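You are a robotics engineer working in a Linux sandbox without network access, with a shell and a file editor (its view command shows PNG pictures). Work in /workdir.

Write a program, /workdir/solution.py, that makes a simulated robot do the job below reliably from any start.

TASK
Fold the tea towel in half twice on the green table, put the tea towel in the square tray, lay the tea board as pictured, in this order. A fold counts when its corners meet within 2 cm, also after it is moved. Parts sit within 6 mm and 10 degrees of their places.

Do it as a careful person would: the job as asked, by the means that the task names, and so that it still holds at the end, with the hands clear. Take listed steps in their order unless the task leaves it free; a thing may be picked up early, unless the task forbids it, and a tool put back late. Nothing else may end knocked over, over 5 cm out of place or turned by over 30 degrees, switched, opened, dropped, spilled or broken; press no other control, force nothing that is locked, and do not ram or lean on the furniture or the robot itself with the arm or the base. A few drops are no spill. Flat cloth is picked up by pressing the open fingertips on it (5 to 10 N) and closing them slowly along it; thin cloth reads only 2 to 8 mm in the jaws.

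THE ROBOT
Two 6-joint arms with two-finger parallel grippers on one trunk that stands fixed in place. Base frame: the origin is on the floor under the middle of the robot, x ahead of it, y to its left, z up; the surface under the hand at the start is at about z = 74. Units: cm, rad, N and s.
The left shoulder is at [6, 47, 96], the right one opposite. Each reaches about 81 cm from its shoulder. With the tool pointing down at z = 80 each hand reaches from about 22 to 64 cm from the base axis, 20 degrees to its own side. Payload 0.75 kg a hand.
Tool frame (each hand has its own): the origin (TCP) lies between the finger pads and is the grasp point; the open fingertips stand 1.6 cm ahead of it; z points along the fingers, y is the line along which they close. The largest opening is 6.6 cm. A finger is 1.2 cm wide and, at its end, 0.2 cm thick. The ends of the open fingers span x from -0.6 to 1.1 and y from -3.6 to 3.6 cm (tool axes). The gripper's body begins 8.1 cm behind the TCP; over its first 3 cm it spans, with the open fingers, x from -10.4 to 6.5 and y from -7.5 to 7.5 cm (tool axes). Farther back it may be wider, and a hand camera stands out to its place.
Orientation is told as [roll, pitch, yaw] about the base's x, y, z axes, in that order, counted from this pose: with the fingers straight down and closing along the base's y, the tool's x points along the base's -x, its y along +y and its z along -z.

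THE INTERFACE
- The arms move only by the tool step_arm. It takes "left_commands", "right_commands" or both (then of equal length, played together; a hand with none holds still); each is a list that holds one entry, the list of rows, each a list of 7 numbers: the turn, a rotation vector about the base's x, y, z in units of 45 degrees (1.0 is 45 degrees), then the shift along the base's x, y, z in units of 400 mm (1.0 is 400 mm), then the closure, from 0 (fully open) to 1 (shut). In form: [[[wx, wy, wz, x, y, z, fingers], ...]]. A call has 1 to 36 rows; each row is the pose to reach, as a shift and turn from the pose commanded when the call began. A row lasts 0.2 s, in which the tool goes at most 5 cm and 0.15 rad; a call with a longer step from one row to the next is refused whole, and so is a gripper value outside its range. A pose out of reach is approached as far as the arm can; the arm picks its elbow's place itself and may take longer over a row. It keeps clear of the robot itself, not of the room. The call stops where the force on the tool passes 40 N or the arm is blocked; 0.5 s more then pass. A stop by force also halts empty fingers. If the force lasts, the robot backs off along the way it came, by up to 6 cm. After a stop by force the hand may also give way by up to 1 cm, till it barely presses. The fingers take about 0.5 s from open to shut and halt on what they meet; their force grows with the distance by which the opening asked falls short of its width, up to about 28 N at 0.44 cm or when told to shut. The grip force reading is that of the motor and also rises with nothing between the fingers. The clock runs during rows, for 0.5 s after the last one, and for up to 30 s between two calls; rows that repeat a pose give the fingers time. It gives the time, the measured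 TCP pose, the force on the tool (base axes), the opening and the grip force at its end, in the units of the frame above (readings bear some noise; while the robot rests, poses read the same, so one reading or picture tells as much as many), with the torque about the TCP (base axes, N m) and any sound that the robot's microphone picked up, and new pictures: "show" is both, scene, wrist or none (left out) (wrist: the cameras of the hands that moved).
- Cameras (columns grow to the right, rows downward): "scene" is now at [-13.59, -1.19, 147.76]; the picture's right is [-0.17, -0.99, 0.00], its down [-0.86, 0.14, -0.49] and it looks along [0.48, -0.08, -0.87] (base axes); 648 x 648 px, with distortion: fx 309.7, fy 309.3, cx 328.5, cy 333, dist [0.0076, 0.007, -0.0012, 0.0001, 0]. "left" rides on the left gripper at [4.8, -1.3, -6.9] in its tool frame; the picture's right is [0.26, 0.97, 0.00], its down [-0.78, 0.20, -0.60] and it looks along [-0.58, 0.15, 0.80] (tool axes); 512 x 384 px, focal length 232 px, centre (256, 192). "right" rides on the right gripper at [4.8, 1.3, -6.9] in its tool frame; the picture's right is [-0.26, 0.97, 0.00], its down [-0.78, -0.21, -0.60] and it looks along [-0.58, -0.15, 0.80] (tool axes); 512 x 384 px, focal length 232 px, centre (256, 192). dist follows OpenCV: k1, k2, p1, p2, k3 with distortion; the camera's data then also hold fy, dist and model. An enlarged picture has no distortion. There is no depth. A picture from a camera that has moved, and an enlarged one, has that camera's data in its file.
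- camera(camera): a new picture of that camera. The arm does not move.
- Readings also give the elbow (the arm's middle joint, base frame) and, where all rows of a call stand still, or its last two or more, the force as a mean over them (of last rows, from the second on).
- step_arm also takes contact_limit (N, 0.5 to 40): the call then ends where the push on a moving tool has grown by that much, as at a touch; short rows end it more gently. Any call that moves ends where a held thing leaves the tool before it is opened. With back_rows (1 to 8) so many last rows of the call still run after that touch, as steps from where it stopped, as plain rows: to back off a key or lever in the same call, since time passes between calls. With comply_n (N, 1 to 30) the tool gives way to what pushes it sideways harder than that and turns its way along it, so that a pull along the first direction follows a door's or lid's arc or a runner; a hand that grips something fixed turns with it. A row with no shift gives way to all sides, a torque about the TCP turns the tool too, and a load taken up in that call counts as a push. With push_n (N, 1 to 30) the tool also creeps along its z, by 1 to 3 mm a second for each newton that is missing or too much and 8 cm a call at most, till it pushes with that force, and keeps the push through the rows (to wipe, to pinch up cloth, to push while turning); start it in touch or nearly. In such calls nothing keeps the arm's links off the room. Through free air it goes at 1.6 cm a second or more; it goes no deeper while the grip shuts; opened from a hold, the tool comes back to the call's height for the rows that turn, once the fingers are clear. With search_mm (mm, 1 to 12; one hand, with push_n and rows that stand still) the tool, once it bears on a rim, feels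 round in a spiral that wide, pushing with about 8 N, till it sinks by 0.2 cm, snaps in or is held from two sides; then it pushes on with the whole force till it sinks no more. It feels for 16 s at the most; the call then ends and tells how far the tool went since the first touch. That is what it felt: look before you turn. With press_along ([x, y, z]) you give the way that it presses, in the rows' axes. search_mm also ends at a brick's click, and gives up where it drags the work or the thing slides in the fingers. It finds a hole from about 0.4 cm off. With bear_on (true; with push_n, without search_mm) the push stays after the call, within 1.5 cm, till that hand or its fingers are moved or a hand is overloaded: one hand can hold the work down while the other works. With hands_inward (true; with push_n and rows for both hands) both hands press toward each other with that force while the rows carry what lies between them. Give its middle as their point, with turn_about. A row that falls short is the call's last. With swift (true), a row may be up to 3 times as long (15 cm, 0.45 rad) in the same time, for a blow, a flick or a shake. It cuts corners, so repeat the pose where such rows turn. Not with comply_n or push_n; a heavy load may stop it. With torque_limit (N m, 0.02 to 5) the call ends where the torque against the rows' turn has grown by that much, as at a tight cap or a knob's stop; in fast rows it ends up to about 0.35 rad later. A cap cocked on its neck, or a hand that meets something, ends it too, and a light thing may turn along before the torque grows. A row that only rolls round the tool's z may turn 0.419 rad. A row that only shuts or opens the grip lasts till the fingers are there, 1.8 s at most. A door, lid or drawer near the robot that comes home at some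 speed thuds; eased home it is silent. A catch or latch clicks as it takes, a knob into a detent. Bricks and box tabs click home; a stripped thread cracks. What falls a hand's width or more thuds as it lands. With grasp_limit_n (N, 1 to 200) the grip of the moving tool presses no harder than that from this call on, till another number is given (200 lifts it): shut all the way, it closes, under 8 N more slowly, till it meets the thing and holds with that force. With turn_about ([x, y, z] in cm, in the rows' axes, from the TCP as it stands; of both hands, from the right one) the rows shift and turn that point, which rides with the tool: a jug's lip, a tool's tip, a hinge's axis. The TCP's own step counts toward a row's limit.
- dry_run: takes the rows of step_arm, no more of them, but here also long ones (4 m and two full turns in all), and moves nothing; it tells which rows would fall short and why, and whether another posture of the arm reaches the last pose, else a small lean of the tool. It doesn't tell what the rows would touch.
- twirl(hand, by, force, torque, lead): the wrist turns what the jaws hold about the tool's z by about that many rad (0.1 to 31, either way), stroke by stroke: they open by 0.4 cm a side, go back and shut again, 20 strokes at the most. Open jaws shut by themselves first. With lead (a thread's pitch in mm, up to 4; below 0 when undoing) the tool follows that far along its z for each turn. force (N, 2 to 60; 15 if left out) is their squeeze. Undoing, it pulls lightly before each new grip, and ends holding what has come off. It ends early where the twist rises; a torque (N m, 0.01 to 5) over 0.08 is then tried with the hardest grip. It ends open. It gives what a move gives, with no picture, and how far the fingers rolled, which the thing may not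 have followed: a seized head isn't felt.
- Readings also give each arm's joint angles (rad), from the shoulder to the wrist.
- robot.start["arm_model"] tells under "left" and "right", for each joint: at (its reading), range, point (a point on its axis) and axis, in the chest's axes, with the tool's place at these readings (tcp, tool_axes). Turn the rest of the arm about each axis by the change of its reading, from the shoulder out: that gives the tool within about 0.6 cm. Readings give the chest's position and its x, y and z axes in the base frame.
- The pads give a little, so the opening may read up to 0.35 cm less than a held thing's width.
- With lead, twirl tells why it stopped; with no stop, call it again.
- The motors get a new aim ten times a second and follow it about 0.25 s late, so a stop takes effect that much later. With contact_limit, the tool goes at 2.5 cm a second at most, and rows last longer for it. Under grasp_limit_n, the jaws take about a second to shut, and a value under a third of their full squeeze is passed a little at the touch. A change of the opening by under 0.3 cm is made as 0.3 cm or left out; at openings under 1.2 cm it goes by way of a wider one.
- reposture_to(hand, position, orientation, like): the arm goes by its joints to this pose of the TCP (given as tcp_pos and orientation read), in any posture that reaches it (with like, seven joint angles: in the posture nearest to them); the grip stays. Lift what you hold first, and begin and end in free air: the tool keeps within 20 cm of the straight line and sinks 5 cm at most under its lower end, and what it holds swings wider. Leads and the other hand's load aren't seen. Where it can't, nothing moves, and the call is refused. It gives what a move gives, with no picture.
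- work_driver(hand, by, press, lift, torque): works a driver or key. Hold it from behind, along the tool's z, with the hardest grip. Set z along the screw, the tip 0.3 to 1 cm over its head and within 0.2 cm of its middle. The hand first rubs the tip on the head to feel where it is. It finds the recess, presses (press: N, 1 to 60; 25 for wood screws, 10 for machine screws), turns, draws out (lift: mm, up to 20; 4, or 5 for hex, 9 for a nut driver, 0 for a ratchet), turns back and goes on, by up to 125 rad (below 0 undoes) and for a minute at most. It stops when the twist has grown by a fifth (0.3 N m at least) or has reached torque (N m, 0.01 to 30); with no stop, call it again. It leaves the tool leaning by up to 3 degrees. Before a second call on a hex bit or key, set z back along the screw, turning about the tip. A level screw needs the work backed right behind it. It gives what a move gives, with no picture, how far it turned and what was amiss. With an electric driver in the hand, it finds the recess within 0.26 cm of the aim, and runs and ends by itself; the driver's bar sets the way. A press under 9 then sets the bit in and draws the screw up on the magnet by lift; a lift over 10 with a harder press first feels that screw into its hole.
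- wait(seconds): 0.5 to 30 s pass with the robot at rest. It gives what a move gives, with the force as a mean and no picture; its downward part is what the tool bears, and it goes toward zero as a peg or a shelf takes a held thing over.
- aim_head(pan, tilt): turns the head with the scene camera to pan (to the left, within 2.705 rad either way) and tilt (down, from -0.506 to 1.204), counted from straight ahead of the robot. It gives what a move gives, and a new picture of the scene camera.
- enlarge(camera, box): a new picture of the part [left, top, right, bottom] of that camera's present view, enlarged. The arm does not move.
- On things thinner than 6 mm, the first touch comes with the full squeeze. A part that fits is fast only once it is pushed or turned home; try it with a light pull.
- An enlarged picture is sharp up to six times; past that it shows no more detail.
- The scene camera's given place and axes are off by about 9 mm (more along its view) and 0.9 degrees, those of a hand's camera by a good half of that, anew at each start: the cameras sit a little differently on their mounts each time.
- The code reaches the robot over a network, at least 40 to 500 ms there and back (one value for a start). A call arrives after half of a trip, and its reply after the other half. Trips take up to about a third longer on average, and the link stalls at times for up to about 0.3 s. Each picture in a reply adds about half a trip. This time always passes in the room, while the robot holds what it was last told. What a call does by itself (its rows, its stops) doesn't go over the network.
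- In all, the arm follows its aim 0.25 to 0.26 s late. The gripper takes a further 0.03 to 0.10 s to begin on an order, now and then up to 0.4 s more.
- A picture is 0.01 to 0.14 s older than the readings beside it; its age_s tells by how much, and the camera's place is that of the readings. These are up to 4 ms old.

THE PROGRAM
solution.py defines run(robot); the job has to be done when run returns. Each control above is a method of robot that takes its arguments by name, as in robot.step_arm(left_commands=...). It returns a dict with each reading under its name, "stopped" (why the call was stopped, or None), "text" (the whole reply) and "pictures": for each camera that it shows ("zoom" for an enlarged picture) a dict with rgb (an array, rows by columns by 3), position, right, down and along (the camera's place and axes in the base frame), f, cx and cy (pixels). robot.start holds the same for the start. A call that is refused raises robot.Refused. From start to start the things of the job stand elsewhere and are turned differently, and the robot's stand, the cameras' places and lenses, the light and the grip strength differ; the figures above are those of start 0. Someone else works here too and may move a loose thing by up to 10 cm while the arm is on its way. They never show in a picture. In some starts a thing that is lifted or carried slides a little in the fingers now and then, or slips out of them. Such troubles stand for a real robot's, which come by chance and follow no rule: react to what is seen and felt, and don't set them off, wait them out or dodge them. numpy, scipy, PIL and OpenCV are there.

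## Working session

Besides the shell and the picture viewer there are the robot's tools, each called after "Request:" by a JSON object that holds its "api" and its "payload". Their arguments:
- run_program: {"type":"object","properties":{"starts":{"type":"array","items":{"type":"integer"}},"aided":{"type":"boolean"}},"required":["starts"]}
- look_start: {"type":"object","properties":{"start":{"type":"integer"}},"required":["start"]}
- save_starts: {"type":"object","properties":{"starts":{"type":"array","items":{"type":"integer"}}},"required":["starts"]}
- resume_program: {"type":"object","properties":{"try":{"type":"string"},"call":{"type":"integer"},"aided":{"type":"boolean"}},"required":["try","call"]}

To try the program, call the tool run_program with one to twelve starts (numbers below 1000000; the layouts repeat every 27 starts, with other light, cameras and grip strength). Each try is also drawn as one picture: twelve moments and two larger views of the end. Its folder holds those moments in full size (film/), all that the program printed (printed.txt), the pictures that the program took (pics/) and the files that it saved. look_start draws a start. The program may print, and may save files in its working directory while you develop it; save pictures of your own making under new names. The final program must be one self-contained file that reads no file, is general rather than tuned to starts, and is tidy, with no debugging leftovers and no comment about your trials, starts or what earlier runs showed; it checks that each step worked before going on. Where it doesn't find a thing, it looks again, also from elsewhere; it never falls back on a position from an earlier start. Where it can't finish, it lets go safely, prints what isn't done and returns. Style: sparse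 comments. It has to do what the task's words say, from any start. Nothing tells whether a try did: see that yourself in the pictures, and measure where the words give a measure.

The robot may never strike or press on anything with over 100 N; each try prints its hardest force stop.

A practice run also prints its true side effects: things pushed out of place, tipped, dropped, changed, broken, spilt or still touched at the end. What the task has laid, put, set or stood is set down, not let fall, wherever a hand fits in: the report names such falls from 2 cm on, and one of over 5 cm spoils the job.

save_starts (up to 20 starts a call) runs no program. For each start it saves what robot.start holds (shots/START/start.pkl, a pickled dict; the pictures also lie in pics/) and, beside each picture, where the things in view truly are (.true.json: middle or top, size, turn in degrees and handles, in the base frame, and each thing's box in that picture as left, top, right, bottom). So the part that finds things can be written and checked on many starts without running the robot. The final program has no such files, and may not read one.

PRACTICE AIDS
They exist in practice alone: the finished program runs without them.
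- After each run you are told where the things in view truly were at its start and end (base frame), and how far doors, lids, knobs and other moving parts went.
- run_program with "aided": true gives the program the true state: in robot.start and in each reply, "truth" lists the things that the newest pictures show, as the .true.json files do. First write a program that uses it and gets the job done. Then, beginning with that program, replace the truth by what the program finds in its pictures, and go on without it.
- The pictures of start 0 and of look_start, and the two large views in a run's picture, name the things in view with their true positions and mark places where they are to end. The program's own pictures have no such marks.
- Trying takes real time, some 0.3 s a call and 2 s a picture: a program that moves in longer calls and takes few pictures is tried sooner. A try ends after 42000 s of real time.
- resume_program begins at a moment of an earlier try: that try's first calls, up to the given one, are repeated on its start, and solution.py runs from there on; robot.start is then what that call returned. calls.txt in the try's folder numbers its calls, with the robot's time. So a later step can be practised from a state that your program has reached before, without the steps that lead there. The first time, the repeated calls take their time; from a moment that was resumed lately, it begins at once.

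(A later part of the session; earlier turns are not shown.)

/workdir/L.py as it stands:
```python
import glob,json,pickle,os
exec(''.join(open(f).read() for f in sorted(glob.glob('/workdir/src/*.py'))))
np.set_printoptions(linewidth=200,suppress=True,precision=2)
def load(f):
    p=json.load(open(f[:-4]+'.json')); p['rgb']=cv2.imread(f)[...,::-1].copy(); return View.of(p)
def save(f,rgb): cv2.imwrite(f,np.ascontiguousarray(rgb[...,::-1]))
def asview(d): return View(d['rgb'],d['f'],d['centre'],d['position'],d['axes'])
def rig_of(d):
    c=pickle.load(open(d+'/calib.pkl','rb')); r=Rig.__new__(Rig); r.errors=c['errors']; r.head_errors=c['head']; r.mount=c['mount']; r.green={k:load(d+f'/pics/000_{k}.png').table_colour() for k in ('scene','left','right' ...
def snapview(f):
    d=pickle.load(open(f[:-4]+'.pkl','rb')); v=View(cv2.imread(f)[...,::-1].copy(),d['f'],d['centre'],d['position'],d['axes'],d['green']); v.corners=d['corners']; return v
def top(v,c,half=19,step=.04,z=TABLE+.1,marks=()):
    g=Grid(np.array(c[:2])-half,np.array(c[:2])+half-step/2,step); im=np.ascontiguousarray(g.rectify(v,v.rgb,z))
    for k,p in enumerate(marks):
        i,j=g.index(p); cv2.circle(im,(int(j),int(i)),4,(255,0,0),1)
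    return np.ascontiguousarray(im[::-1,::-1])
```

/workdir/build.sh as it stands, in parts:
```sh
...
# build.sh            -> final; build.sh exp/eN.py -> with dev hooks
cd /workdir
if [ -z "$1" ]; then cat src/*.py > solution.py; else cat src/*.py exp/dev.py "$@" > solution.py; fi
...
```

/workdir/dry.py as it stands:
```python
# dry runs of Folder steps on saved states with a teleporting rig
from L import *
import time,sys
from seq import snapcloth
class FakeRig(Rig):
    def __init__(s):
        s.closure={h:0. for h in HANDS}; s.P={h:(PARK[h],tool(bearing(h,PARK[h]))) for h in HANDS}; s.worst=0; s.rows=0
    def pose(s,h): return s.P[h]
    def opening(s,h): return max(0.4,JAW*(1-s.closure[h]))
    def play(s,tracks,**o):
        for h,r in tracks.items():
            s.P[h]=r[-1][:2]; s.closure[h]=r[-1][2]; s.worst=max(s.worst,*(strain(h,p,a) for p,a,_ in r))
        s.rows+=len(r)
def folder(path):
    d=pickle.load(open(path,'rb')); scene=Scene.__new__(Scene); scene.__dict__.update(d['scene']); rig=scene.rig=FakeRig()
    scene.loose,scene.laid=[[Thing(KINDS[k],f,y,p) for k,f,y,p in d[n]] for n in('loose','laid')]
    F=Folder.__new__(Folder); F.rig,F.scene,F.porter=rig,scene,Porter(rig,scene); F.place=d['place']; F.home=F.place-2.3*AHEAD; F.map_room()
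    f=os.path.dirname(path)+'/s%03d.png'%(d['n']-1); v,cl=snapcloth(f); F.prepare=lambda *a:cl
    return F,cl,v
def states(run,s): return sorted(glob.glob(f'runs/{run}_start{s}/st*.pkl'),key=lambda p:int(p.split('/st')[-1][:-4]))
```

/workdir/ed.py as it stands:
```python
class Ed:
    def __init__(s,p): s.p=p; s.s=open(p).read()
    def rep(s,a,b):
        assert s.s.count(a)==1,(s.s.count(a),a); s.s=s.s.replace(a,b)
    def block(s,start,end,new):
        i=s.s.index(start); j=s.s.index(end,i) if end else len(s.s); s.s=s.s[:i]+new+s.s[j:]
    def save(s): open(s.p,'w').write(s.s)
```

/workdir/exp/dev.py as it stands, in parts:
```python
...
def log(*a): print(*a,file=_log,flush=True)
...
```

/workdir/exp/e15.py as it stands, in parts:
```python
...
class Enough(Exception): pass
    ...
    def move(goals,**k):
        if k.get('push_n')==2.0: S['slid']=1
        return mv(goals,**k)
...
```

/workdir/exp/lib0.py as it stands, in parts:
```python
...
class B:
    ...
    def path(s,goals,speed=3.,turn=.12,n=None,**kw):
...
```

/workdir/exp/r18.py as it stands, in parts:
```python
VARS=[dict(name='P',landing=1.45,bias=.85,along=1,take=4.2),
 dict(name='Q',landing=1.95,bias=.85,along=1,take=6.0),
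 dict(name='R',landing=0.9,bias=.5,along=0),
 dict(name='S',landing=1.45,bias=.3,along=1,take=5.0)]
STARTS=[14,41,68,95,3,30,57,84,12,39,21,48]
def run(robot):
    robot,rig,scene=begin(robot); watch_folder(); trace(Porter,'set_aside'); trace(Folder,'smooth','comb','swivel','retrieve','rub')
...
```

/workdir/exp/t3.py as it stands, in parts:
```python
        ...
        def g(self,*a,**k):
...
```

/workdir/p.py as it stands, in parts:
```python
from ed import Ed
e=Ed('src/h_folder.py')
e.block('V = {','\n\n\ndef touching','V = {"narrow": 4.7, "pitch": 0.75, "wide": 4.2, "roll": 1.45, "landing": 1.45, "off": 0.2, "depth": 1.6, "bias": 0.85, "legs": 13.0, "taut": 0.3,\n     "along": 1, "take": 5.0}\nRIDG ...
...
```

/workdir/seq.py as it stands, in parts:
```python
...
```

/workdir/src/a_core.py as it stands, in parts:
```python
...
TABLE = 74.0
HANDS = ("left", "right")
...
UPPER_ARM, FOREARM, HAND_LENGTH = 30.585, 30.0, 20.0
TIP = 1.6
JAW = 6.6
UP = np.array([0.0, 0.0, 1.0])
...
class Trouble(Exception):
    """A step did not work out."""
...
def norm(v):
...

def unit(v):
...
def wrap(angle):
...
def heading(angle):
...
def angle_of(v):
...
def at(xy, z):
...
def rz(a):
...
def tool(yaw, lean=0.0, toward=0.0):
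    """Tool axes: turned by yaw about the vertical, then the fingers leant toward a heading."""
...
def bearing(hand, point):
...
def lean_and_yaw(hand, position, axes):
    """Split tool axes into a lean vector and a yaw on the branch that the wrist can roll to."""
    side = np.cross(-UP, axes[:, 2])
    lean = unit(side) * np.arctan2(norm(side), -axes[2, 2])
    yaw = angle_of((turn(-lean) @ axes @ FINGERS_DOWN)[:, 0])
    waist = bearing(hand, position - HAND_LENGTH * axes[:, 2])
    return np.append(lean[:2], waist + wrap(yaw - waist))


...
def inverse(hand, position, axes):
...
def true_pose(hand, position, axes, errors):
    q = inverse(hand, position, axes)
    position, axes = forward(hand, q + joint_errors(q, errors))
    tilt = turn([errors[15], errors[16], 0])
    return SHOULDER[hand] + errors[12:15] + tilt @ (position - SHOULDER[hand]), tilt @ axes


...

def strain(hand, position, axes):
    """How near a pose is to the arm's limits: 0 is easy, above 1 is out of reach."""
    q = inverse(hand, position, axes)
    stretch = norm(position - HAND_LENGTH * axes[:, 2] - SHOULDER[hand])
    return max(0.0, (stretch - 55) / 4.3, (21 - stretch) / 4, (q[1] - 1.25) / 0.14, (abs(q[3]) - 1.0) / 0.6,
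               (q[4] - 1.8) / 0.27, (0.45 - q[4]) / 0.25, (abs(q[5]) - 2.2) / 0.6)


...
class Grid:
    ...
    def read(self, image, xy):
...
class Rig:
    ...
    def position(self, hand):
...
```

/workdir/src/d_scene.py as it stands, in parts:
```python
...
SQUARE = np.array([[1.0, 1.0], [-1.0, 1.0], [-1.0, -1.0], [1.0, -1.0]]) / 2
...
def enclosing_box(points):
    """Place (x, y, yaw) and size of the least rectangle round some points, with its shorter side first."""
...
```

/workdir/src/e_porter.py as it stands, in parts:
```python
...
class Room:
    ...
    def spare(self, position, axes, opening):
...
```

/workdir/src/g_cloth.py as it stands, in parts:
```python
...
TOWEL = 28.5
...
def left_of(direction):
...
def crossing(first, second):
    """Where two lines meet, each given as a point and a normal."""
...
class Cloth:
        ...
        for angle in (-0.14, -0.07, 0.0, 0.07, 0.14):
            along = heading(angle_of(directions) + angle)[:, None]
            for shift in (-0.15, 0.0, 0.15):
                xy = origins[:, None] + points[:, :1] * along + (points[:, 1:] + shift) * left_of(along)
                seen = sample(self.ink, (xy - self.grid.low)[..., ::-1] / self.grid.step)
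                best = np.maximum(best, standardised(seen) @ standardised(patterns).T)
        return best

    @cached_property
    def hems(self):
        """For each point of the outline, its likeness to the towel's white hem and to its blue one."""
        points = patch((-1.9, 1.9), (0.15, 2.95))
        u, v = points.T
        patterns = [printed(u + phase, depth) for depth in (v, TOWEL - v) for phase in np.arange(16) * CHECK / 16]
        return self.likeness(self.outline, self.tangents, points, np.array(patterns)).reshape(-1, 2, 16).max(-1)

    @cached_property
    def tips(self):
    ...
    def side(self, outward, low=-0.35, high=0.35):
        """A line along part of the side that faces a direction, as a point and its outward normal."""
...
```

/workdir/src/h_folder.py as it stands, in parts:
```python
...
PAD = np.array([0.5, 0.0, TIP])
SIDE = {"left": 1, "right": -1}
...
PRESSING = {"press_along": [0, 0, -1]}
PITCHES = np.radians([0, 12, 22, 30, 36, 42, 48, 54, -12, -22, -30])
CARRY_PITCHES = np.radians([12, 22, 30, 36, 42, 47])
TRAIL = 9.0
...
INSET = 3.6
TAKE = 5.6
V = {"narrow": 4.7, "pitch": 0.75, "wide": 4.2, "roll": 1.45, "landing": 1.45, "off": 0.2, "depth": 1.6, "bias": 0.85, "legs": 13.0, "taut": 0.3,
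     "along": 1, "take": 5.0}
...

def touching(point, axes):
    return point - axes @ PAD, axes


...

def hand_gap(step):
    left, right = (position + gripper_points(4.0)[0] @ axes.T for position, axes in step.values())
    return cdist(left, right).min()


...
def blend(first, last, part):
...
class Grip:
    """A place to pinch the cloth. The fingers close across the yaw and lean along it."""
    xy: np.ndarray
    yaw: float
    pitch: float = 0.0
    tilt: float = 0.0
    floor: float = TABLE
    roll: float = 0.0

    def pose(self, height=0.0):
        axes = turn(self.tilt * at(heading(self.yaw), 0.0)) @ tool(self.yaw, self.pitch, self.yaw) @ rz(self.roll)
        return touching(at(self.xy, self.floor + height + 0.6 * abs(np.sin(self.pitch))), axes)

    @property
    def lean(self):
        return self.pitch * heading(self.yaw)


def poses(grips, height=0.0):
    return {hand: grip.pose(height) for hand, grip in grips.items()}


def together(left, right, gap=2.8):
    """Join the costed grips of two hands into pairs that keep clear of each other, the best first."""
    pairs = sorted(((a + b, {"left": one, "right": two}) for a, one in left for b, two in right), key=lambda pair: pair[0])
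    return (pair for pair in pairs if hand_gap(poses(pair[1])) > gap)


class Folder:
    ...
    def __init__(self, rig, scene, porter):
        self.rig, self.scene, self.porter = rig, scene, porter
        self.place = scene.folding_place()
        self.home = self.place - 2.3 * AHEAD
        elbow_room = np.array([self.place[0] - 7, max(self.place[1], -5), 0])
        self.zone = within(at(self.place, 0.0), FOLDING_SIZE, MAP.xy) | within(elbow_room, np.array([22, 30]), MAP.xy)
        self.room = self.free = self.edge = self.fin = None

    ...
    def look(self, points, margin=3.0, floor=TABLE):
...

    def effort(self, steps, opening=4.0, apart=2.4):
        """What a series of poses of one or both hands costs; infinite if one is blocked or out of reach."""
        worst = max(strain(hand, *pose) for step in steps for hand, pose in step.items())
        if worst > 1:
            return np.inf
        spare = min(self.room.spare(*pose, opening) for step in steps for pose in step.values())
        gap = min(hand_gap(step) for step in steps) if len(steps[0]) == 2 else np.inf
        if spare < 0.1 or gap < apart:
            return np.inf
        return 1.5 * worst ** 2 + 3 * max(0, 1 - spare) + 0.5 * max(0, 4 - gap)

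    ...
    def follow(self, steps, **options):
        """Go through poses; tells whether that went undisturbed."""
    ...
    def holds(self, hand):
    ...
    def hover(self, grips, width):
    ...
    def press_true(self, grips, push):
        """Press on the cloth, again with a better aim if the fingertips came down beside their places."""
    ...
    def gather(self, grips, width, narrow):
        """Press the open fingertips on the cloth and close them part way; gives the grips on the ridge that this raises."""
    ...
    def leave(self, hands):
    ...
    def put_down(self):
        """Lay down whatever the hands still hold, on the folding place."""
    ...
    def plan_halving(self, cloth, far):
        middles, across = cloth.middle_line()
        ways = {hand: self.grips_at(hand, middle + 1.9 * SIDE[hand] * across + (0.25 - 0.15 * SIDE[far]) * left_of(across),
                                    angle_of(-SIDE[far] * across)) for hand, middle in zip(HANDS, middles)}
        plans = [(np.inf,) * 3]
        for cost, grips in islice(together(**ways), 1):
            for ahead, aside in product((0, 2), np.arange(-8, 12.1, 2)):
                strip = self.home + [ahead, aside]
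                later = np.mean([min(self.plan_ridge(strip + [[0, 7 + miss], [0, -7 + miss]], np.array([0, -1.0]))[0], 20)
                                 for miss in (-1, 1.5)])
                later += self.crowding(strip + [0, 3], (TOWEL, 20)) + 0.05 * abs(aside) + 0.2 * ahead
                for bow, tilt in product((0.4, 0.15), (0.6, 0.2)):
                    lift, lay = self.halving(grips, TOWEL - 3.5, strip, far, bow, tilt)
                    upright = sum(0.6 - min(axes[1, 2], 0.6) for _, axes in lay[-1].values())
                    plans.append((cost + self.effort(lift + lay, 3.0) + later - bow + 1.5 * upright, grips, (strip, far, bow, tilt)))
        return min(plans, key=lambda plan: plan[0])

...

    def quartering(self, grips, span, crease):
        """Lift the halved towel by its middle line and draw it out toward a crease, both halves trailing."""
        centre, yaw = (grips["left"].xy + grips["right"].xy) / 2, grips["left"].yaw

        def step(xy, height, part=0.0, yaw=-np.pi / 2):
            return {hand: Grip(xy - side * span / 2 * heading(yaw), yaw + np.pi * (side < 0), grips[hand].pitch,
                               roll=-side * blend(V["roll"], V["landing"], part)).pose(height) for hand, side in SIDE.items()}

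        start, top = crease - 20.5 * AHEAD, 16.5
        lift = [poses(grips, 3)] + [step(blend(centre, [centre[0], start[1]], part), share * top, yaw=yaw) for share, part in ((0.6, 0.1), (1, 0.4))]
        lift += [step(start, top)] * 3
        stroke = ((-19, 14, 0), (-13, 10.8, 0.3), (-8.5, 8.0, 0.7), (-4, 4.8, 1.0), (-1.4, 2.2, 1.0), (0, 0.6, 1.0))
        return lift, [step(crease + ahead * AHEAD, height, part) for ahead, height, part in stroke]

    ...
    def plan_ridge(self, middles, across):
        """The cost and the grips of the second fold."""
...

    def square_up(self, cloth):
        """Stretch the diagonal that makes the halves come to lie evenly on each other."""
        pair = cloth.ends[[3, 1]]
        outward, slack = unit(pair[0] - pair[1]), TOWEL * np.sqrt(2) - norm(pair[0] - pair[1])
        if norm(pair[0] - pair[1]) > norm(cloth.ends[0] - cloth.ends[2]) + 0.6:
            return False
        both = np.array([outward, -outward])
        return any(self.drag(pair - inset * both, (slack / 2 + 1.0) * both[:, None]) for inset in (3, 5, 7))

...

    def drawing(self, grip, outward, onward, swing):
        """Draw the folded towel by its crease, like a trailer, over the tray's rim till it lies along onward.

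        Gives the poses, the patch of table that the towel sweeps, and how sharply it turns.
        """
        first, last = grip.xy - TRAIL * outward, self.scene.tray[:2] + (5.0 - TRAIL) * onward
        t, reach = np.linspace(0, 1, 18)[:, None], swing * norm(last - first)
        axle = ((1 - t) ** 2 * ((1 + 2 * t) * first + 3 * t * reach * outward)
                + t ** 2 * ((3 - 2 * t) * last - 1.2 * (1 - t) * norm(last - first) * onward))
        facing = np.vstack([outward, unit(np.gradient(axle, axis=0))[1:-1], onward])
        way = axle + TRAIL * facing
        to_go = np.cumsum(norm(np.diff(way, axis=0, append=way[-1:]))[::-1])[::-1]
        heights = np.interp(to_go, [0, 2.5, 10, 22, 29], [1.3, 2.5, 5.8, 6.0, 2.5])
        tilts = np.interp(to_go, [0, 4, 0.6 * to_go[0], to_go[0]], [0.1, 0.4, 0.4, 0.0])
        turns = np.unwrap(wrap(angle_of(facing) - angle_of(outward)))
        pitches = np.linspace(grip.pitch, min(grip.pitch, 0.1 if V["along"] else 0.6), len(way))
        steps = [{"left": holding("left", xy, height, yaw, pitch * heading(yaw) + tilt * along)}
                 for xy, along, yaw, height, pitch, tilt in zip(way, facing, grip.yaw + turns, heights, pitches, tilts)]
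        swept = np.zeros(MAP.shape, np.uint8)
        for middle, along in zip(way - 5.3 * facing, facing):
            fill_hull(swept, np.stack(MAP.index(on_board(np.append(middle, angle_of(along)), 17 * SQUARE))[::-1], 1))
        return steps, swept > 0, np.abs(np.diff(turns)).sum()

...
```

```bash
cd /workdir && cat > /tmp/e.py <<'E'
import sys; sys.path.insert(0,'/workdir')
from ed import Ed
e=Ed('src/h_folder.py')
e.block('CARRY_PITCHES','DRIFT','')
e.block('TAKE = 5.6','\n\ndef touching','''V = {"flap": 3.6, "gather": (5.6, 4.2), "depth": 2.2, "over": 2.0, "servo": 0, "flat": 1.2,
     "flap2": 5.3, "gather2": (6.6, 5.0), "depth2": 2.8, "lateral": 0.0}
RIDGE_INSET = 1.9
SCOOP_PITCH, SCOOP_ROLL, SCOOP_JAWS = 0.75, 1.45, 4.2
''')
e.rep('''def hand_gap(step):''','''def clamping(xy, height, yaw, pitch, roll):
    """The pose with the shut fingertips at a point, pointing along the yaw and rolled about themselves."""
    axes = tool(yaw, pitch, yaw) @ rz(roll)
    return at(xy, TABLE + height) - TIP * axes[:, 2], axes


def hand_gap(step):''')
e.rep('''    @property
    def lean(self):
        return self.pitch * heading(self.yaw)
''','''    @property
    def lean(self):
        return self.pitch * heading(self.yaw)

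    def inside(self, hand, depth):
        """The place of a finger in the arch that this grip has raised, some way inside the border."""
        return self.xy + (depth - RIDGE_INSET) * heading(self.yaw) - 0.2 * SIDE[hand] * left_of(heading(self.yaw))

    def scooping(self, hand, depth, width):
        """This grip rolled over its far finger, which then lies on the table in line with the arch."""
        rolled = replace(self, roll=-SIDE[hand] * SCOOP_ROLL)
        middle = at(self.inside(hand, depth), TABLE - 0.3) + rolled.pose()[1] @ (PAD - [0, SIDE[hand] * width / 2, TIP])
        return replace(rolled, xy=middle[:2], floor=middle[2])
''')
e.rep('self.room = self.free = self.edge = self.fin = None','self.room = self.free = self.edge = None')
e.rep('(0.25 - 0.15 * SIDE[far]) * left_of(across)','(0.25 - 0.15 * SIDE[far] + V["lateral"] * (hand != far)) * left_of(across)')
e.rep('''                later = np.mean([min(self.plan_ridge(strip + [[0, 7 + miss], [0, -7 + miss]], np.array([0, -1.0]))[0], 20)
                                 for miss in (-1, 1.5)])
''','''                later = np.mean([min(self.plan_turning(strip + [0, miss] - SQUARE[[0, 3, 2, 1]] * [28, -14.3])[0], 20)
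                                 for miss in (-1, 1.5)])
''')
e.block('    def quartering(self','    def square_up','''    def scoop_effort(self, grips):
        steps = [{hand: grip.scooping(hand, depth, SCOOP_JAWS).pose() for hand, grip in grips.items()} for depth in (-1.5, 2.5)]
        return self.effort([poses(grips)], JAW, 1.0) + self.effort(steps, SCOOP_JAWS)

    def scoop(self, grips, jaws, depth):
        """Raise an arch in the border, put a finger into it and clamp all layers flat; gives where they are held."""
        rig = self.rig
        arches = self.gather(grips, *jaws)
        if not arches:
            return None
        self.follow([poses(arches, 3.5)], rows=3)
        outside, inside, held = ({hand: arch.scooping(hand, *how) for hand, arch in arches.items()}
                                 for how in ((-1.5, SCOOP_JAWS), (depth, SCOOP_JAWS), (depth, 0.0)))
        self.hover(outside, SCOOP_JAWS)
        if not self.press_true(outside, 3.0):
            return None
        rig.move({hand: [(at(grip.pose()[0], rig.position(hand)[2]), None, None)] for hand, grip in inside.items()},
                 rows=7, push_n=2.0, **PRESSING)
        self.follow([poses(inside, 0.3)], rows=2)
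        rig.move({hand: [(*grip.pose(0.4), 0.0)] for hand, grip in held.items()}, rows=8, grasp_limit_n=200)
        return {hand: (rig.position(hand) + TIP * rig.axes(hand)[:, 2])[:2] for hand in grips}

    def withdraw(self, hands, slope):
        """Draw the fingers back out from under the cloth."""
        rig = self.rig
        rig.move({hand: [(rig.position(hand) + 0.4 * UP, None, 1.4)] for hand in hands}, rows=2)
        rig.move({hand: [(rig.position(hand) + 4 * at(-unit(rig.axes(hand)[:2, 2]), slope), None, None)] for hand in hands}, rows=5)
        self.leave(hands)

    @staticmethod
    def mirrored(point, corners):
        """Where a point near the far end comes to lie when that end is laid on the near one."""
        near_left, near_right, far_right, far_left = corners
        near, far = unit(near_right - near_left), unit(far_right - far_left)
        return near_left + ((point - far_left) @ far) * near - ((point - far_left) @ left_of(far)) * left_of(near)

    def turning(self, grips, starts, corners, beyond=0.0):
        """Turn the far end over like a page. It comes down a little too near, and is then drawn back into place."""
        ends = {hand: self.mirrored(start, corners) for hand, start in starts.items()}
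        way, spin = norm(ends["left"] - starts["left"]), wrap(angle_of(corners[1] - corners[0]) - grips["left"].yaw)
        over, top = 1 + V["over"] / way, way / 2 - 1
        return [{hand: clamping(blend(starts[hand], ends[hand], part), height, grip.yaw + spin * min(part, 1),
                                blend(grip.pitch, V["flat"], level), -SIDE[hand] * SCOOP_ROLL * roll) for hand, grip in grips.items()}
                for part, height, level, roll in ((0.08, 2.8, 0.1, 0.9), (0.26, 6.0, 0.75, 0.5), (0.47, top, 1, -0.15), (0.68, top - 0.5, 1, -0.6),
                                                  (0.92, 6.5, 0.7, -0.8), (over, 3.8, 0.2, -0.9), (over, 1.3, 0, -1), (1 + beyond / way, 1.0, 0, -1))]

    def plan_turning(self, corners):
        """The cost and the grips of the second fold."""
        across = unit(corners[2] - corners[3])
        plans = []
        for more in (0.0, 0.1, 0.2):
            grips = {hand: Grip(corner + side * RIDGE_INSET * across - V["flap"] * left_of(across), angle_of(side * across),
                                SCOOP_PITCH - 0.05 + side * (0.05 - more)) for (hand, side), corner in zip(SIDE.items(), corners[:1:-1])}
            starts = {hand: grip.inside(hand, V["depth"]) for hand, grip in grips.items()}
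            plans.append((self.scoop_effort(grips) + self.effort(self.turning(grips, starts, corners), 1.0) + 10 * more, grips))
            if plans[-1][0] < 3:
                break
        return min(plans, key=lambda plan: plan[0])

    def fold_again(self, cloth):
        """Clamp both layers at the far end and lay that on the near one."""
        corners = np.array([*cloth.end(-1), *cloth.end(1)[::-1]])
        cost, grips = self.plan_turning(corners)
        starts = cost < np.inf and self.scoop(grips, V["gather"], V["depth"])
        if starts and all(map(self.holds, HANDS)):
            corners[:2] = self.look(corners).end(-1)
            *steps, last = self.turning(grips, starts, corners)
            if self.follow(steps, speed=1.8, spin=0.11):
                self.follow([last], rows=4)
                self.withdraw(HANDS, 0.35)
                return True
        self.put_down()
        return False

''')
e.block('    def drawing(self',None,'''    def carrying(self, grip, start, yaw, trailing, stroke):
        """Lift the folded towel by its border and draw it out in the tray, with the fingers along a yaw."""
        def step(xy, height, yaw):
            ways = [clamping(xy, height, yaw, pitch, -SCOOP_ROLL) for pitch in np.arange(grip.pitch, min(0.85 + 0.1 * height, 1.35), 0.05)]
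            return {"left": min(ways, key=lambda pose: max(strain("left", *pose), 0.4))}

        def to_middle(yaw):
            return (TOWEL / 4 - V["depth2"]) * heading(yaw) + (6.7 - V["flap2"]) * left_of(heading(yaw))

        end = self.scene.tray[:2] - to_middle(yaw) - 0.5 * heading(trailing)
        lift = [step(start + part * to_middle(grip.yaw), height, grip.yaw) for part, height in ((0.1, 3), (0.7, 10), (1.2, 21))]
        way = (stroke, stroke, stroke, 0.68 * stroke, 0.45 * stroke, 0.21 * stroke, 1.4, 0)
        return lift, [step(end + back * heading(trailing), height, yaw) for back, height in zip(way, (21, 21, 15, 11.3, 8.5, 5.3, 2.7, 1.3))]

    def plan_carrying(self, corners):
        """The cost and the grip of taking the folded towel next to its corners, and the way to lay it in the tray."""
        across = unit(corners[1] - corners[0])
        grips = [Grip(corners[0] + RIDGE_INSET * across + V["flap2"] * left_of(across), angle_of(across), pitch) for pitch in (0.75, 0.65, 0.55)]
        cost, grip = min(((self.scoop_effort({"left": grip}) - 3 * grip.pitch, grip) for grip in grips), key=lambda way: way[0])
        plans = []
        for yaw, aside, stroke in product(np.arange(-1.75, 0.3, 0.12), (0.2, -0.1, -0.4), (18, 15, 12)):
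            way = yaw, yaw + aside, stroke
            lift, lay = self.carrying(grip, grip.inside("left", V["depth2"]), *way)
            fit = 1.5 * np.sin(2 * (yaw - self.scene.tray[2])) ** 4 + 2 * abs(aside - 0.2) + 0.2 * (18 - stroke) + 0.3 * abs(yaw - grip.yaw)
            plans.append((cost + fit + self.effort(lift + lay, 1.4), grip, way))
        return min(plans, key=lambda plan: plan[0])

    def to_tray(self, cloth):
        cost, grip, way = self.plan_carrying(cloth.end(-1))
        if cost == np.inf:
            raise Trouble("there is no way to the tray")
        start = self.scoop({"left": grip}, V["gather2"], V["depth2"])
        if start and self.holds("left"):
            lift, lay = self.carrying(grip, start["left"], *way)
            if self.follow(lift + lay[:2], speed=2.2, spin=0.09) and self.follow(lay[2:], speed=1.8):
                self.withdraw(["left"], 0.7)
                return True
        self.put_down()
        return False
''')
e.save()
e=Ed('src/g_cloth.py')
e.rep('''    @cached_property
    def ends(self):''','''    def end(self, sense):
        """The left and the right corner of the near (-1) or the far (1) end, from the sides right next to them."""
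        ahead = heading(wrap(4 * enclosing_box(self.outline)[0][2]) / 4)
        hem = self.side(sense * ahead, -0.42, 0.42)
        return [crossing(hem, self.side(side * left_of(ahead), *sorted(-side * sense * np.array([0.12, 0.45])))) for side in (1, -1)]

    @cached_property
    def ends(self):''')
e.save()
E
python3 /tmp/e.py && cat > d7.py <<'E'
from dry import *
import re
np.set_printoptions(precision=1,suppress=True)
for run,s in [('075',s) for s in (41,68,95,30,57,84,12,39,21,48)]:
    L=open(f'runs/{run}_start{s}/log.txt').read().split('LAYERS')[1]; n,n2=map(int,re.findall(r'STATE st(\d+)',L)[:2])
    F,cl,v=folder(f'runs/{run}_start{s}/st{n}.pkl'); t=time.time()
    c=np.array([*cl.end(-1),*cl.end(1)[::-1]]); cost,g=F.plan_turning(c)
    st={h:x.inside(h,2.2) for h,x in g.items()}; steps=F.turning(g,st,c)
    print(s,c.tolist() and np.round(c,1).tolist(),round(cost,1),round(F.scoop_effort(g),1),[round(x.pitch,2) for x in g.values()])
    print('   ',[[round(strain(h,*p),2) for h,p in k.items()] for k in steps],[round(min(F.room.spare(*p,1.) for p in k.values()),1) for k in steps],round(strain('left',*g['left'].pose()),2),round(strain('right',*g['right'].pose()),2))
    p=F.plan_carrying(c[:2]); print('   tray',F.scene.tray,round(p[0],1),np.round(p[2],2).tolist(),round(time.time()-t,1))
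E
./build.sh exp/t3.py exp/e15.py exp/r18.py; python3 d7.py
```

```text
41 [[28.7, 5.0], [28.7, -9.1], [57.0, -9.6], [57.4, 4.6]] inf 1.6 [0.75, 0.65]
    [[0.0, 0.0], [np.float64(0.84), np.float64(0.87)], [np.float64(1.21), np.float64(1.22)], [np.float64(1.45), np.float64(1.4)], [np.float64(1.58), np.float64(1.46)], [np.float64(1.4), np.float64(1.12)], [np.float64(1.21), np.float64(0.85)], [np.float64(1.06), np.float64(0.94)]] [np.float64(5.9), np.float64(6.3), np.float64(17.9), np.float64(12.7), np.float64(9.1), np.float64(5.1), np.float64(0.7), np.float64(2.7)] 0.51 0.0
   tray [56.9 32.9  1.6] -1.0 [-1.51, -1.61, 18.0] 2.0
68 [[28.0, 4.6], [28.7, -9.2], [57.1, -9.7], [57.4, 4.5]] inf 1.7 [0.75, 0.65]
    [[0.0, 0.0], [np.float64(0.88), np.float64(0.83)], [np.float64(1.27), np.float64(1.15)], [np.float64(1.54), np.float64(1.31)], [np.float64(1.74), np.float64(1.35)], [np.float64(1.59), np.float64(1.01)], [np.float64(1.4), np.float64(0.86)], [np.float64(1.23), np.float64(0.93)]] [np.float64(5.9), np.float64(6.7), np.float64(17.9), np.float64(14.7), np.float64(7.9), np.float64(4.3), np.float64(-0.1), np.float64(1.9)] 0.51 0.0
   tray [56.8 32.8  1.6] -0.9 [-1.51, -1.61, 18.0] 2.0
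95 [[28.7, 4.7], [28.9, -8.9], [56.7, -9.7], [57.9, 4.4]] inf inf [0.75, 0.65]
    [[np.float64(0.17), 0.0], [np.float64(0.76), np.float64(0.95)], [np.float64(1.15), np.float64(1.27)], [np.float64(1.41), np.float64(1.42)], [np.float64(1.59), np.float64(1.43)], [np.float64(1.42), np.float64(1.08)], [np.float64(1.22), np.float64(0.85)], [np.float64(1.07), np.float64(0.94)]] [np.float64(4.7), np.float64(6.7), np.float64(17.5), np.float64(15.1), np.float64(9.1), np.float64(5.1), np.float64(0.7), np.float64(2.7)] 0.86 0.0
   tray [56.8 32.9  1.6] -1.0 [-1.39, -1.49, 18.0] 2.0
30 [[28.5, 4.9], [28.0, -9.5], [56.5, -10.6], [57.9, 3.0]] inf inf [0.75, 0.65]
    [[np.float64(0.38), 0.0], [np.float64(0.7), np.float64(1.03)], [np.float64(1.07), np.float64(1.37)], [np.float64(1.31), np.float64(1.56)], [np.float64(1.46), np.float64(1.63)], [np.float64(1.27), np.float64(1.3)], [np.float64(1.09), np.float64(0.99)], [np.float64(0.94), np.float64(0.88)]] [np.float64(4.7), np.float64(6.3), np.float64(16.7), np.float64(13.9), np.float64(5.2), np.float64(3.6), np.float64(-0.1), np.float64(1.9)] 1.26 0.0
   tray [68.4 31.6  1.9] 0.2 [-0.79, -0.89, 18.0] 2.1
57 [[26.8, 4.6], [27.6, -9.1], [56.0, -9.8], [56.7, 4.4]] inf 1.3 [0.75, 0.65]
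    [[0.0, 0.0], [np.float64(0.88), np.float64(0.92)], [np.float64(1.28), np.float64(1.22)], [np.float64(1.58), np.float64(1.37)], [np.float64(1.82), np.float64(1.4)], [np.float64(1.7), np.float64(1.08)], [np.float64(1.52), np.float64(0.82)], [np.float64(1.35), np.float64(0.87)]] [np.float64(4.3), np.float64(5.1), np.float64(17.1), np.float64(13.9), np.float64(3.6), np.float64(3.1), np.float64(-0.9), np.float64(0.7)] 0.4 0.0
   tray [68.1 31.7  1.9] 0.9 [0.29, 0.49, 18.0] 2.1
84 [[28.1, 4.7], [27.9, -9.0], [57.2, -8.8], [57.0, 4.1]] inf inf [0.75, 0.65]
    [[0.0, 0.0], [np.float64(0.91), np.float64(0.82)], [np.float64(1.27), np.float64(1.21)], [np.float64(1.48), np.float64(1.44)], [np.float64(1.58), np.float64(1.56)], [np.float64(1.38), np.float64(1.23)], [np.float64(1.19), np.float64(0.91)], [np.float64(1.04), np.float64(0.95)]] [np.float64(5.1), np.float64(5.5), np.float64(17.5), np.float64(14.7), np.float64(5.0), np.float64(3.6), np.float64(-0.1), np.float64(1.9)] 0.37 0.06
   tray [68.  31.7  1.9] 0.2 [-0.79, -0.89, 18.0] 2.1
12 [[27.0, 4.2], [27.3, -9.6], [56.1, -10.0], [56.1, 4.2]] inf 1.0 [0.75, 0.65]
    [[np.float64(0.0), 0.0], [np.float64(0.95), np.float64(0.87)], [np.float64(1.33), np.float64(1.2)], [np.float64(1.58), np.float64(1.39)], [np.float64(1.74), np.float64(1.47)], [np.float64(1.58), np.float64(1.2)], [np.float64(1.39), np.float64(0.93)], [np.float64(1.23), np.float64(0.81)]] [np.float64(3.3), np.float64(3.9), np.float64(16.7), np.float64(13.9), np.float64(7.1), np.float64(3.5), np.float64(-0.9), np.float64(1.1)] 0.19 0.0
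   tray [61.  29.4  1.6] -0.6 [-1.15, -0.95, 18.0] 2.0
39 [[27.1, 4.1], [27.5, -9.9], [56.1, -10.2], [56.9, 4.2]] inf 1.6 [0.75, 0.65]
    [[0.0, 0.0], [np.float64(0.84), np.float64(0.95)], [np.float64(1.23), np.float64(1.25)], [np.float64(1.51), np.float64(1.41)], [np.float64(1.73), np.float64(1.47)], [np.float64(1.58), np.float64(1.18)], [np.float64(1.38), np.float64(0.92)], [np.float64(1.22), np.float64(0.8)]] [np.float64(3.1), np.float64(3.9), np.float64(16.7), np.float64(14.3), np.float64(7.5), np.float64(3.5), np.float64(-0.9), np.float64(1.1)] 0.54 0.0
   tray [61.1 29.4  1.6] -0.6 [-1.15, -0.95, 18.0] 2.1
21 [[28.7, 3.4], [29.6, -10.1], [57.6, -10.9], [58.4, 3.4]] inf inf [0.75, 0.65]
    [[np.float64(0.31), 0.0], [np.float64(0.8), np.float64(0.84)], [np.float64(1.22), np.float64(1.12)], [np.float64(1.52), np.float64(1.25)], [np.float64(1.75), np.float64(1.24)], [np.float64(1.56), np.float64(0.91)], [np.float64(1.34), np.float64(0.83)], [np.float64(1.17), np.float64(0.91)]] [np.float64(-0.9), np.float64(-0.5), np.float64(18.7), np.float64(15.5), np.float64(3.0), np.float64(2.3), np.float64(0.3), np.float64(2.3)] 1.13 0.0
   tray [60.8 36.9  1.5] 0.2 [-1.15, -1.25, 18.0] 2.0
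48 [[28.7, 3.4], [29.4, -10.1], [57.6, -11.3], [58.5, 2.8]] inf inf [0.75, 0.65]
    [[np.float64(0.43), 0.0], [np.float64(0.77), np.float64(0.86)], [np.float64(1.19), np.float64(1.15)], [np.float64(1.48), np.float64(1.28)], [np.float64(1.7), np.float64(1.29)], [np.float64(1.51), np.float64(0.96)], [np.float64(1.28), np.float64(0.82)], [np.float64(1.12), np.float64(0.9)]] [np.float64(-0.5), np.float64(0.3), np.float64(18.7), np.float64(15.5), np.float64(2.8), np.float64(2.7), np.float64(0.3), np.float64(2.3)] 1.39 0.0
   tray [60.8 36.8  1.5] 0.1 [-1.15, -1.25, 18.0] 2.0
```

```bash
cd /workdir && cat > d8.py <<'E'
from dry import *
import re
np.set_printoptions(precision=2,suppress=True)
st=pickle.load(open('shots/0/start.pkl','rb'))
am=st['arm_model']['left']; print({k:(v if k!='joints' else None) for k,v in am.items()} if isinstance(am,dict) else am)
for j in (am['joints'] if isinstance(am,dict) else []): print(j['range'],j['axis'])
F,cl,v=folder('runs/075_start41/st153.pkl') if os.path.exists('runs/075_start41/st153.pkl') else None
c=np.array([*cl.end(-1),*cl.end(1)[::-1]]); cost,g=F.plan_turning(c)
st={h:x.inside(h,2.2) for h,x in g.items()}
for k in [poses(g),{h:x.scooping(h,2.2,4.2).pose() for h,x in g.items()}]+F.turning(g,st,c): print(*[inverse(h,*p) for h,p in k.items()])
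E
ls runs/075_start41/st*; python3 d8.py
```

```text
runs/075_start41/st074.pkl
runs/075_start41/st087.pkl
runs/075_start41/st110.pkl
runs/075_start41/st123.pkl
runs/075_start41/st136.pkl
runs/075_start41/st154.pkl
runs/075_start41/st199.pkl
runs/075_start41/st219.pkl
{'at': [0.90652, 0.30212, 0.0, 1.20498, 0.0, 1.64899, 0.90513], 'range': [[-3.05433, 3.05433], [-1.81514, 1.22173], [0.0, 0.0], [0.03491, 3.10669], [-3.05433, 3.05433], [-1.8326, 2.19911], [-3.05433, 3.05433]], 'point': [[6.0, 47.0, -4.8], [6.0, 47.0, 0.0], [6.0, 47.0, 0.0], [15.01, 35.5, 26.87], [27.31, 19.78, 28.14], [33.46, 11.92, 28.78], [33.37, 12.04, 18.31]], 'axis': [[0.0, 0.0, -1.0], [0.7874, 0.6164, 0.0], [0.0, 0.0, 0.0], [0.7874, 0.6164, 0.0], [-0.6152, 0.7858, -0.0637], [0.7874, 0.6164, 0.0], [0.0088, -0.0113, 0.9999]], 'slides': [False, False, False, False, False, False, False], 'tcp': [33.29, 12.15, 8.81], 'tool_axes': [[-1.0, 0.0007, 0.0081], [0.0008, 0.9999, 0.0113], [-0.008, 0.0113, -0.9999]]}Traceback (most recent call last):
  File "/workdir/d8.py", line 6, in <module>
    for j in (am['joints'] if isinstance(am,dict) else []): print(j['range'],j['axis'])
              ~~^^^^^^^^^^
KeyError: 'joints'
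```

```bash
cd /workdir && sed -i -e '/^am=/d' -e '/^for j in/d' -e 's/st153/st154/g' d8.py && python3 d8.py
```

```text
[-0.56  1.32  0.7  -0.86  0.89  1.52] [ 0.52  1.19  0.92  0.78  0.83 -1.51]
[-0.58  1.32  0.67 -0.84  0.9   0.03] [ 0.54  1.19  0.89  0.76  0.83 -0.01]
[-0.56  1.21  0.88 -0.96  0.84  0.32] [ 0.52  1.09  1.07  0.9   0.79 -0.32]
[-0.54  1.09  1.21 -1.5   0.88  1.42] [ 0.47  1.01  1.38  1.52  0.88 -1.51]
[-0.57  0.95  1.46 -1.73  0.93  2.57] [ 0.49  0.89  1.59  1.73  0.98 -2.66]
[-0.63  0.89  1.63 -1.87  0.91 -2.91] [0.54 0.84 1.75 1.84 0.97 2.85]
[-0.73  0.83  1.78 -1.95  0.77 -2.56] [0.65 0.77 1.88 1.87 0.8  2.53]
[-0.86  0.78  1.81 -1.84  0.53 -2.58] [0.8  0.71 1.9  1.67 0.51 2.67]
[-0.88  0.83  1.76 -1.73  0.45 -2.55] [0.83 0.76 1.84 1.5  0.42 2.71]
[-0.84  0.86  1.7  -1.63  0.47 -2.62] [0.79 0.79 1.78 1.42 0.45 2.76]
```

```bash
cd /workdir && cat > /tmp/e.py <<'E'
import sys; sys.path.insert(0,'/workdir')
from ed import Ed
e=Ed('src/a_core.py')
e.rep('''    waist = bearing(hand, position - HAND_LENGTH * axes[:, 2])
    return np.append(lean[:2], waist + wrap(yaw - waist))''','''    q = inverse(hand, position, axes)
    middle = q[0] - 0.3 * q[5]
    return np.append(lean[:2], middle + wrap(yaw - middle))''')
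e.rep('def strain(hand, position, axes):','def strain(hand, position, axes, twist=1.0):')
e.rep('(abs(q[3]) - 1.0) / 0.6','(abs(q[3]) - twist) / 0.6')
e.rep('(abs(q[5]) - 2.2) / 0.6','(abs(q[5]) - 2.0 - 0.2 * twist) / 0.6')
e.save()
e=Ed('src/h_folder.py')
e.rep('def effort(self, steps, opening=4.0, apart=2.4):','def effort(self, steps, opening=4.0, apart=2.4, twist=1.0):')
e.rep('strain(hand, *pose) for step in steps for hand','strain(hand, *pose, twist) for step in steps for hand')
e.rep('self.effort([poses(grips)], JAW, 1.0) + self.effort(steps, SCOOP_JAWS)','self.effort([poses(grips)], JAW, 1.0, TWIST) + self.effort(steps, SCOOP_JAWS, twist=TWIST)')
e.rep('SCOOP_PITCH, SCOOP_ROLL, SCOOP_JAWS = 0.75, 1.45, 4.2','SCOOP_PITCH, SCOOP_ROLL, SCOOP_JAWS = 0.75, 1.45, 4.2\nTWIST = 1.9')
e.block('    @staticmethod\n    def mirrored','    def square_up','''    @staticmethod
    def mirrored(point, corners):
        """Where a point near the near end comes to lie when that end is laid on the far one."""
        near_left, near_right, far_right, far_left = corners
        near, far = unit(near_right - near_left), unit(far_right - far_left)
        return far_left + ((point - near_left) @ near) * far - ((point - near_left) @ left_of(near)) * left_of(far)

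    def turning(self, grips, starts, corners):
        """Turn the near end over like a page. It comes down a little too far, and is then drawn back into place."""
        ends = {hand: self.mirrored(start, corners) for hand, start in starts.items()}
        way, spin = norm(ends["left"] - starts["left"]), wrap(angle_of(corners[2] - corners[3]) - grips["left"].yaw)
        over, top = 1 + V["over"] / way, way / 2 - 0.7
        return [{hand: clamping(blend(starts[hand], ends[hand], part), height, grip.yaw + spin * min(part, 1),
                                blend(grip.pitch, V["flat"], level), -SIDE[hand] * roll) for hand, grip in grips.items()}
                for part, height, level, roll in ((0.08, 2.8, 0.1, 1.6), (0.28, 6.5, 0.7, 2.2), (0.48, top, 1, 3.1), (0.68, top - 0.5, 1, 3.7),
                                                  (0.92, 6.5, 0.7, 4.0), (over, 3.8, 0.3, 4.1), (over, 1.6, 0.1, 4.15), (1, 1.1, 0, 4.2))]

    def plan_turning(self, corners):
        """The cost and the grips of the second fold."""
        across = unit(corners[1] - corners[0])
        plans = []
        for more in (0.0, 0.1, 0.2):
            grips = {hand: Grip(corner + side * RIDGE_INSET * across + V["flap"] * left_of(across), angle_of(side * across),
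                                SCOOP_PITCH - 0.05 + side * (0.05 - more)) for (hand, side), corner in zip(SIDE.items(), corners)}
            starts = {hand: grip.inside(hand, V["depth"]) for hand, grip in grips.items()}
            cost = self.scoop_effort(grips) + self.effort(self.turning(grips, starts, corners), 1.0, twist=TWIST)
            plans.append((cost + 10 * more, grips))
            if plans[-1][0] < 3:
                break
        return min(plans, key=lambda plan: plan[0])

    def fold_again(self, cloth):
        """Clamp both layers at the near end and lay that on the far one."""
        corners = np.array([*cloth.end(-1), *cloth.end(1)[::-1]])
        cost, grips = self.plan_turning(corners)
        starts = cost < np.inf and self.scoop(grips, V["gather"], V["depth"])
        if starts and all(map(self.holds, HANDS)):
            corners[:1:-1] = self.look(corners).end(1)
            *steps, last = self.turning(grips, starts, corners)
            if self.follow(steps, speed=1.8, spin=0.11):
                self.follow([last], rows=4)
                self.withdraw(HANDS, 0.35)
                return True
        self.put_down()
        return False

''')
e.rep('+ (6.7 - V["flap2"]) * left_of(heading(yaw))','- (6.7 - V["flap2"]) * left_of(heading(yaw))')
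e.rep('RIDGE_INSET * across + V["flap2"] * left_of(across)','RIDGE_INSET * across - V["flap2"] * left_of(across)')
e.rep('(0.2, -0.1, -0.4), (18','(-0.2, -0.5, 0.1), (18'); e.rep('abs(aside - 0.2)','abs(aside + 0.2)')
e.rep('self.plan_carrying(cloth.end(-1))','self.plan_carrying(cloth.end(1))')
e.save()
E
python3 /tmp/e.py && cat > d7.py <<'E'
from dry import *
import re
np.set_printoptions(precision=2,suppress=True,linewidth=200)
for run,s in [('075',s) for s in (41,68,95,30,57,84,12,39,21,48)]:
    L=open(f'runs/{run}_start{s}/log.txt').read().split('LAYERS')[1]; n,n2=map(int,re.findall(r'STATE st(\d+)',L)[:2])
    F,cl,v=folder(f'runs/{run}_start{s}/st{n}.pkl'); t=time.time()
    c=np.array([*cl.end(-1),*cl.end(1)[::-1]]); cost,g=F.plan_turning(c)
    st={h:x.inside(h,2.2) for h,x in g.items()}; steps=F.turning(g,st,c)
    print(s,n,np.round(c,1).tolist(),round(cost,1),round(F.scoop_effort(g),1),[round(x.pitch,2) for x in g.values()],'edge',F.edge)
    for h in HANDS: print('   ',h[0],np.array([strain(h,*k[h],TWIST) for k in [poses(g)]+steps]),np.round([F.room.spare(*k[h],1.) for k in [poses(g)]+steps],1))
    p=F.plan_carrying(c[:1:-1]); print('   tray',F.scene.tray,round(p[0],1),np.round(p[2],2).tolist(),round(time.time()-t,1))
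for k in [poses(g),{h:x.scooping(h,2.2,4.2).pose() for h,x in g.items()}]+steps: print(*[inverse(h,*p) for h,p in k.items()])
E
./build.sh exp/t3.py exp/e15.py exp/r18.py; python3 d7.py
```

```text
41 154 [[28.7, 5.0], [28.7, -9.1], [57.0, -9.6], [57.4, 4.6]] inf inf [0.75, 0.65] edge 23.199999999999974
    l [0.   0.   0.   0.   0.   0.   0.69 1.05 0.51] [5.9 8.3 5.8 8.3 2.5 5.5 4.6 1.4 3.6]
    r [0.03 0.   0.   0.   0.   0.   0.09 0.4  0.53] [ 5.9  8.3 11.9 20.2 16.4 12.3  8.3  8.3 10.3]
   tray [56.9  32.89  1.6 ] 4.1 [-0.79, -1.29, 18.0] 1.5
68 145 [[28.0, 4.6], [28.7, -9.2], [57.1, -9.7], [57.4, 4.5]] inf inf [0.75, 0.65] edge 23.199999999999974
    l [0.07 0.   0.   0.   0.   0.   0.69 1.05 0.52] [4.7 7.1 6.1 8.7 6.4 5.5 4.4 1.4 3.6]
    r [0.   0.   0.   0.   0.   0.   0.1  0.41 0.54] [ 5.9  8.7 12.3 19.6 16.  11.6  8.3  8.3 10.3]
   tray [56.83 32.77  1.6 ] inf [-1.75, -1.95, 18.0] 1.5
95 180 [[28.7, 4.7], [28.9, -8.9], [56.7, -9.7], [57.9, 4.4]] inf inf [0.75, 0.65] edge 23.199999999999974
    l [0.   0.   0.   0.   0.   0.   1.16 1.57 0.86] [5.9 8.3 6.1 9.1 5.6 5.1 3.3 0.8 2.7]
    r [0.   0.   0.   0.   0.   0.   0.12 0.45 0.6 ] [ 6.3  8.7 11.9 19.9 16.8 12.4  9.1  8.7 10.7]
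   tray [56.77 32.9   1.6 ] inf [-1.75, -1.95, 18.0] 1.5
30 213 [[28.5, 4.9], [28.0, -9.5], [56.5, -10.6], [57.9, 3.0]] inf 0.8 [0.75, 0.65] edge 23.599999999999973
    l [0.   0.   0.   0.   0.   0.13 1.74 2.45 1.27] [4.7 3.9 6.7 2.3 3.8 1.6 4.3 3.1 5.5]
    r [0.16 0.   0.   0.   0.   0.   0.01 0.35 0.5 ] [ 5.1  7.5 10.7 18.7 16.3 12.3  8.7  8.7 10.3]
   tray [68.39 31.58  1.87] 3.8 [-0.43, -0.63, 18.0] 1.5
57 174 [[26.8, 4.6], [27.6, -9.1], [56.0, -9.8], [56.7, 4.4]] inf inf [0.75, 0.65] edge 23.599999999999973
    l [0.11 0.   0.   0.   0.   0.   0.57 0.91 0.46] [3.5 3.9 5.2 1.9 2.1 3.  3.9 2.5 5.1]
    r [0.   0.   0.   0.   0.   0.   0.06 0.38 0.53] [ 5.1  7.5 11.1 19.5 16.7 12.3  8.7  8.4 10.7]
   tray [68.09 31.7   1.87] 2.2 [-0.43, -0.63, 18.0] 1.6
84 212 [[28.1, 4.7], [27.9, -9.0], [57.2, -8.8], [57.0, 4.1]] inf inf [0.75, 0.65] edge 23.199999999999974
    l [0.   0.   0.   0.   0.   0.   0.51 0.85 0.55] [5.1 4.3 6.2 2.1 2.9 3.7 4.9 3.6 5.6]
    r [0.12 0.   0.   0.   0.   0.   0.12 0.37 0.48] [ 5.1  7.5 11.5 20.3 15.1 10.3  6.7  6.1  8.4]
   tray [68.03 31.68  1.87] 2.2 [-0.43, -0.63, 18.0] 1.6
12 137 [[27.0, 4.2], [27.3, -9.6], [56.1, -10.0], [56.1, 4.2]] inf inf [0.75, 0.65] edge 23.599999999999973
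    l [0.06 0.   0.   0.   0.   0.   0.36 0.6  0.48] [3.9 6.3 7.7 3.  5.3 5.6 3.1 3.1 3.1]
    r [0.03 0.   0.   0.   0.   0.   0.02 0.32 0.46] [ 4.7  7.1 10.7 12.3  2.8  0.5  1.5 -0.1  4.3]
   tray [60.97 29.39  1.56] inf [-1.75, -1.95, 18.0] 1.6
39 136 [[27.1, 4.1], [27.5, -9.9], [56.1, -10.2], [56.9, 4.2]] inf inf [0.75, 0.65] edge 23.599999999999973
    l [0.07 0.   0.   0.   0.   0.   0.74 1.09 0.53] [3.9 6.7 7.3 4.1 5.3 4.2 2.4 2.9 3.1]
    r [0.01 0.   0.   0.   0.   0.   0.05 0.37 0.52] [ 4.7  7.1 10.7 16.3 15.1  1.4  2.3  0.3  3.8]
   tray [61.14 29.39  1.56] inf [-1.75, -1.95, 18.0] 1.7
21 155 [[28.7, 3.4], [29.6, -10.1], [57.6, -10.9], [58.4, 3.4]] inf inf [0.75, 0.65] edge 23.599999999999973
    l [0.16 0.   0.   0.   0.   0.01 1.47 2.02 1.14] [ 3.9  3.2  4.3  2.1  3.5  0.5 -0.9 -0.9  0.5]
    r [0.   0.   0.   0.   0.   0.   0.1  0.42 0.55] [ 7.1  9.5 13.1 16.5 16.3 12.3  8.7  7.9  9.4]
   tray [60.83 36.91  1.47] inf [-1.75, -1.95, 18.0] 1.6
48 156 [[28.7, 3.4], [29.4, -10.1], [57.6, -11.3], [58.5, 2.8]] inf inf [0.75, 0.65] edge 23.199999999999974
    l [0.11 0.   0.   0.   0.   0.14 1.86 2.91 1.41] [ 3.9  3.1  3.9  2.3  3.5  0.3 -0.9 -0.9  0.3]
    r [0.   0.   0.   0.   0.   0.   0.08 0.4  0.53] [ 6.7  9.2 12.7 16.9 16.3 12.3  8.7  7.7  9.2]
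   tray [60.75 36.75  1.47] inf [-1.75, -1.95, 18.0] 1.6
[-0.88  0.88  1.67 -1.69  0.42  2.2 ] [ 0.76  0.81  1.77  1.37  0.49 -2.09]
[-0.91  0.87  1.64 -1.63  0.4   0.65] [ 0.8   0.8   1.74  1.33  0.47 -0.56]
[-0.84  0.85  1.66 -1.64  0.47  0.57] [ 0.72  0.77  1.76  1.37  0.54 -0.5 ]
[-0.7   0.9   1.6  -1.82  0.75  0.22] [ 0.55  0.83  1.73  1.69  0.84 -0.26]
[-0.61  0.93  1.45 -1.74  0.89 -0.78] [0.47 0.85 1.62 1.7  0.99 0.68]
[-0.55  1.05  1.22 -1.6   0.94 -1.52] [0.43 0.94 1.46 1.64 1.   1.37]
[-0.52  1.26  0.82 -1.28  0.96 -2.14] [0.42 1.07 1.19 1.38 0.9  1.93]
[-0.52  1.51  0.28 -0.9   1.09 -2.65] [0.44 1.19 0.9  0.99 0.87 2.43]
[-0.54  1.66  0.   -0.76  1.18 -2.86] [0.46 1.23 0.83 0.83 0.87 2.62]
[-0.56  1.45  0.42 -0.78  1.01 -2.79] [0.49 1.18 0.93 0.78 0.82 2.7 ]
```

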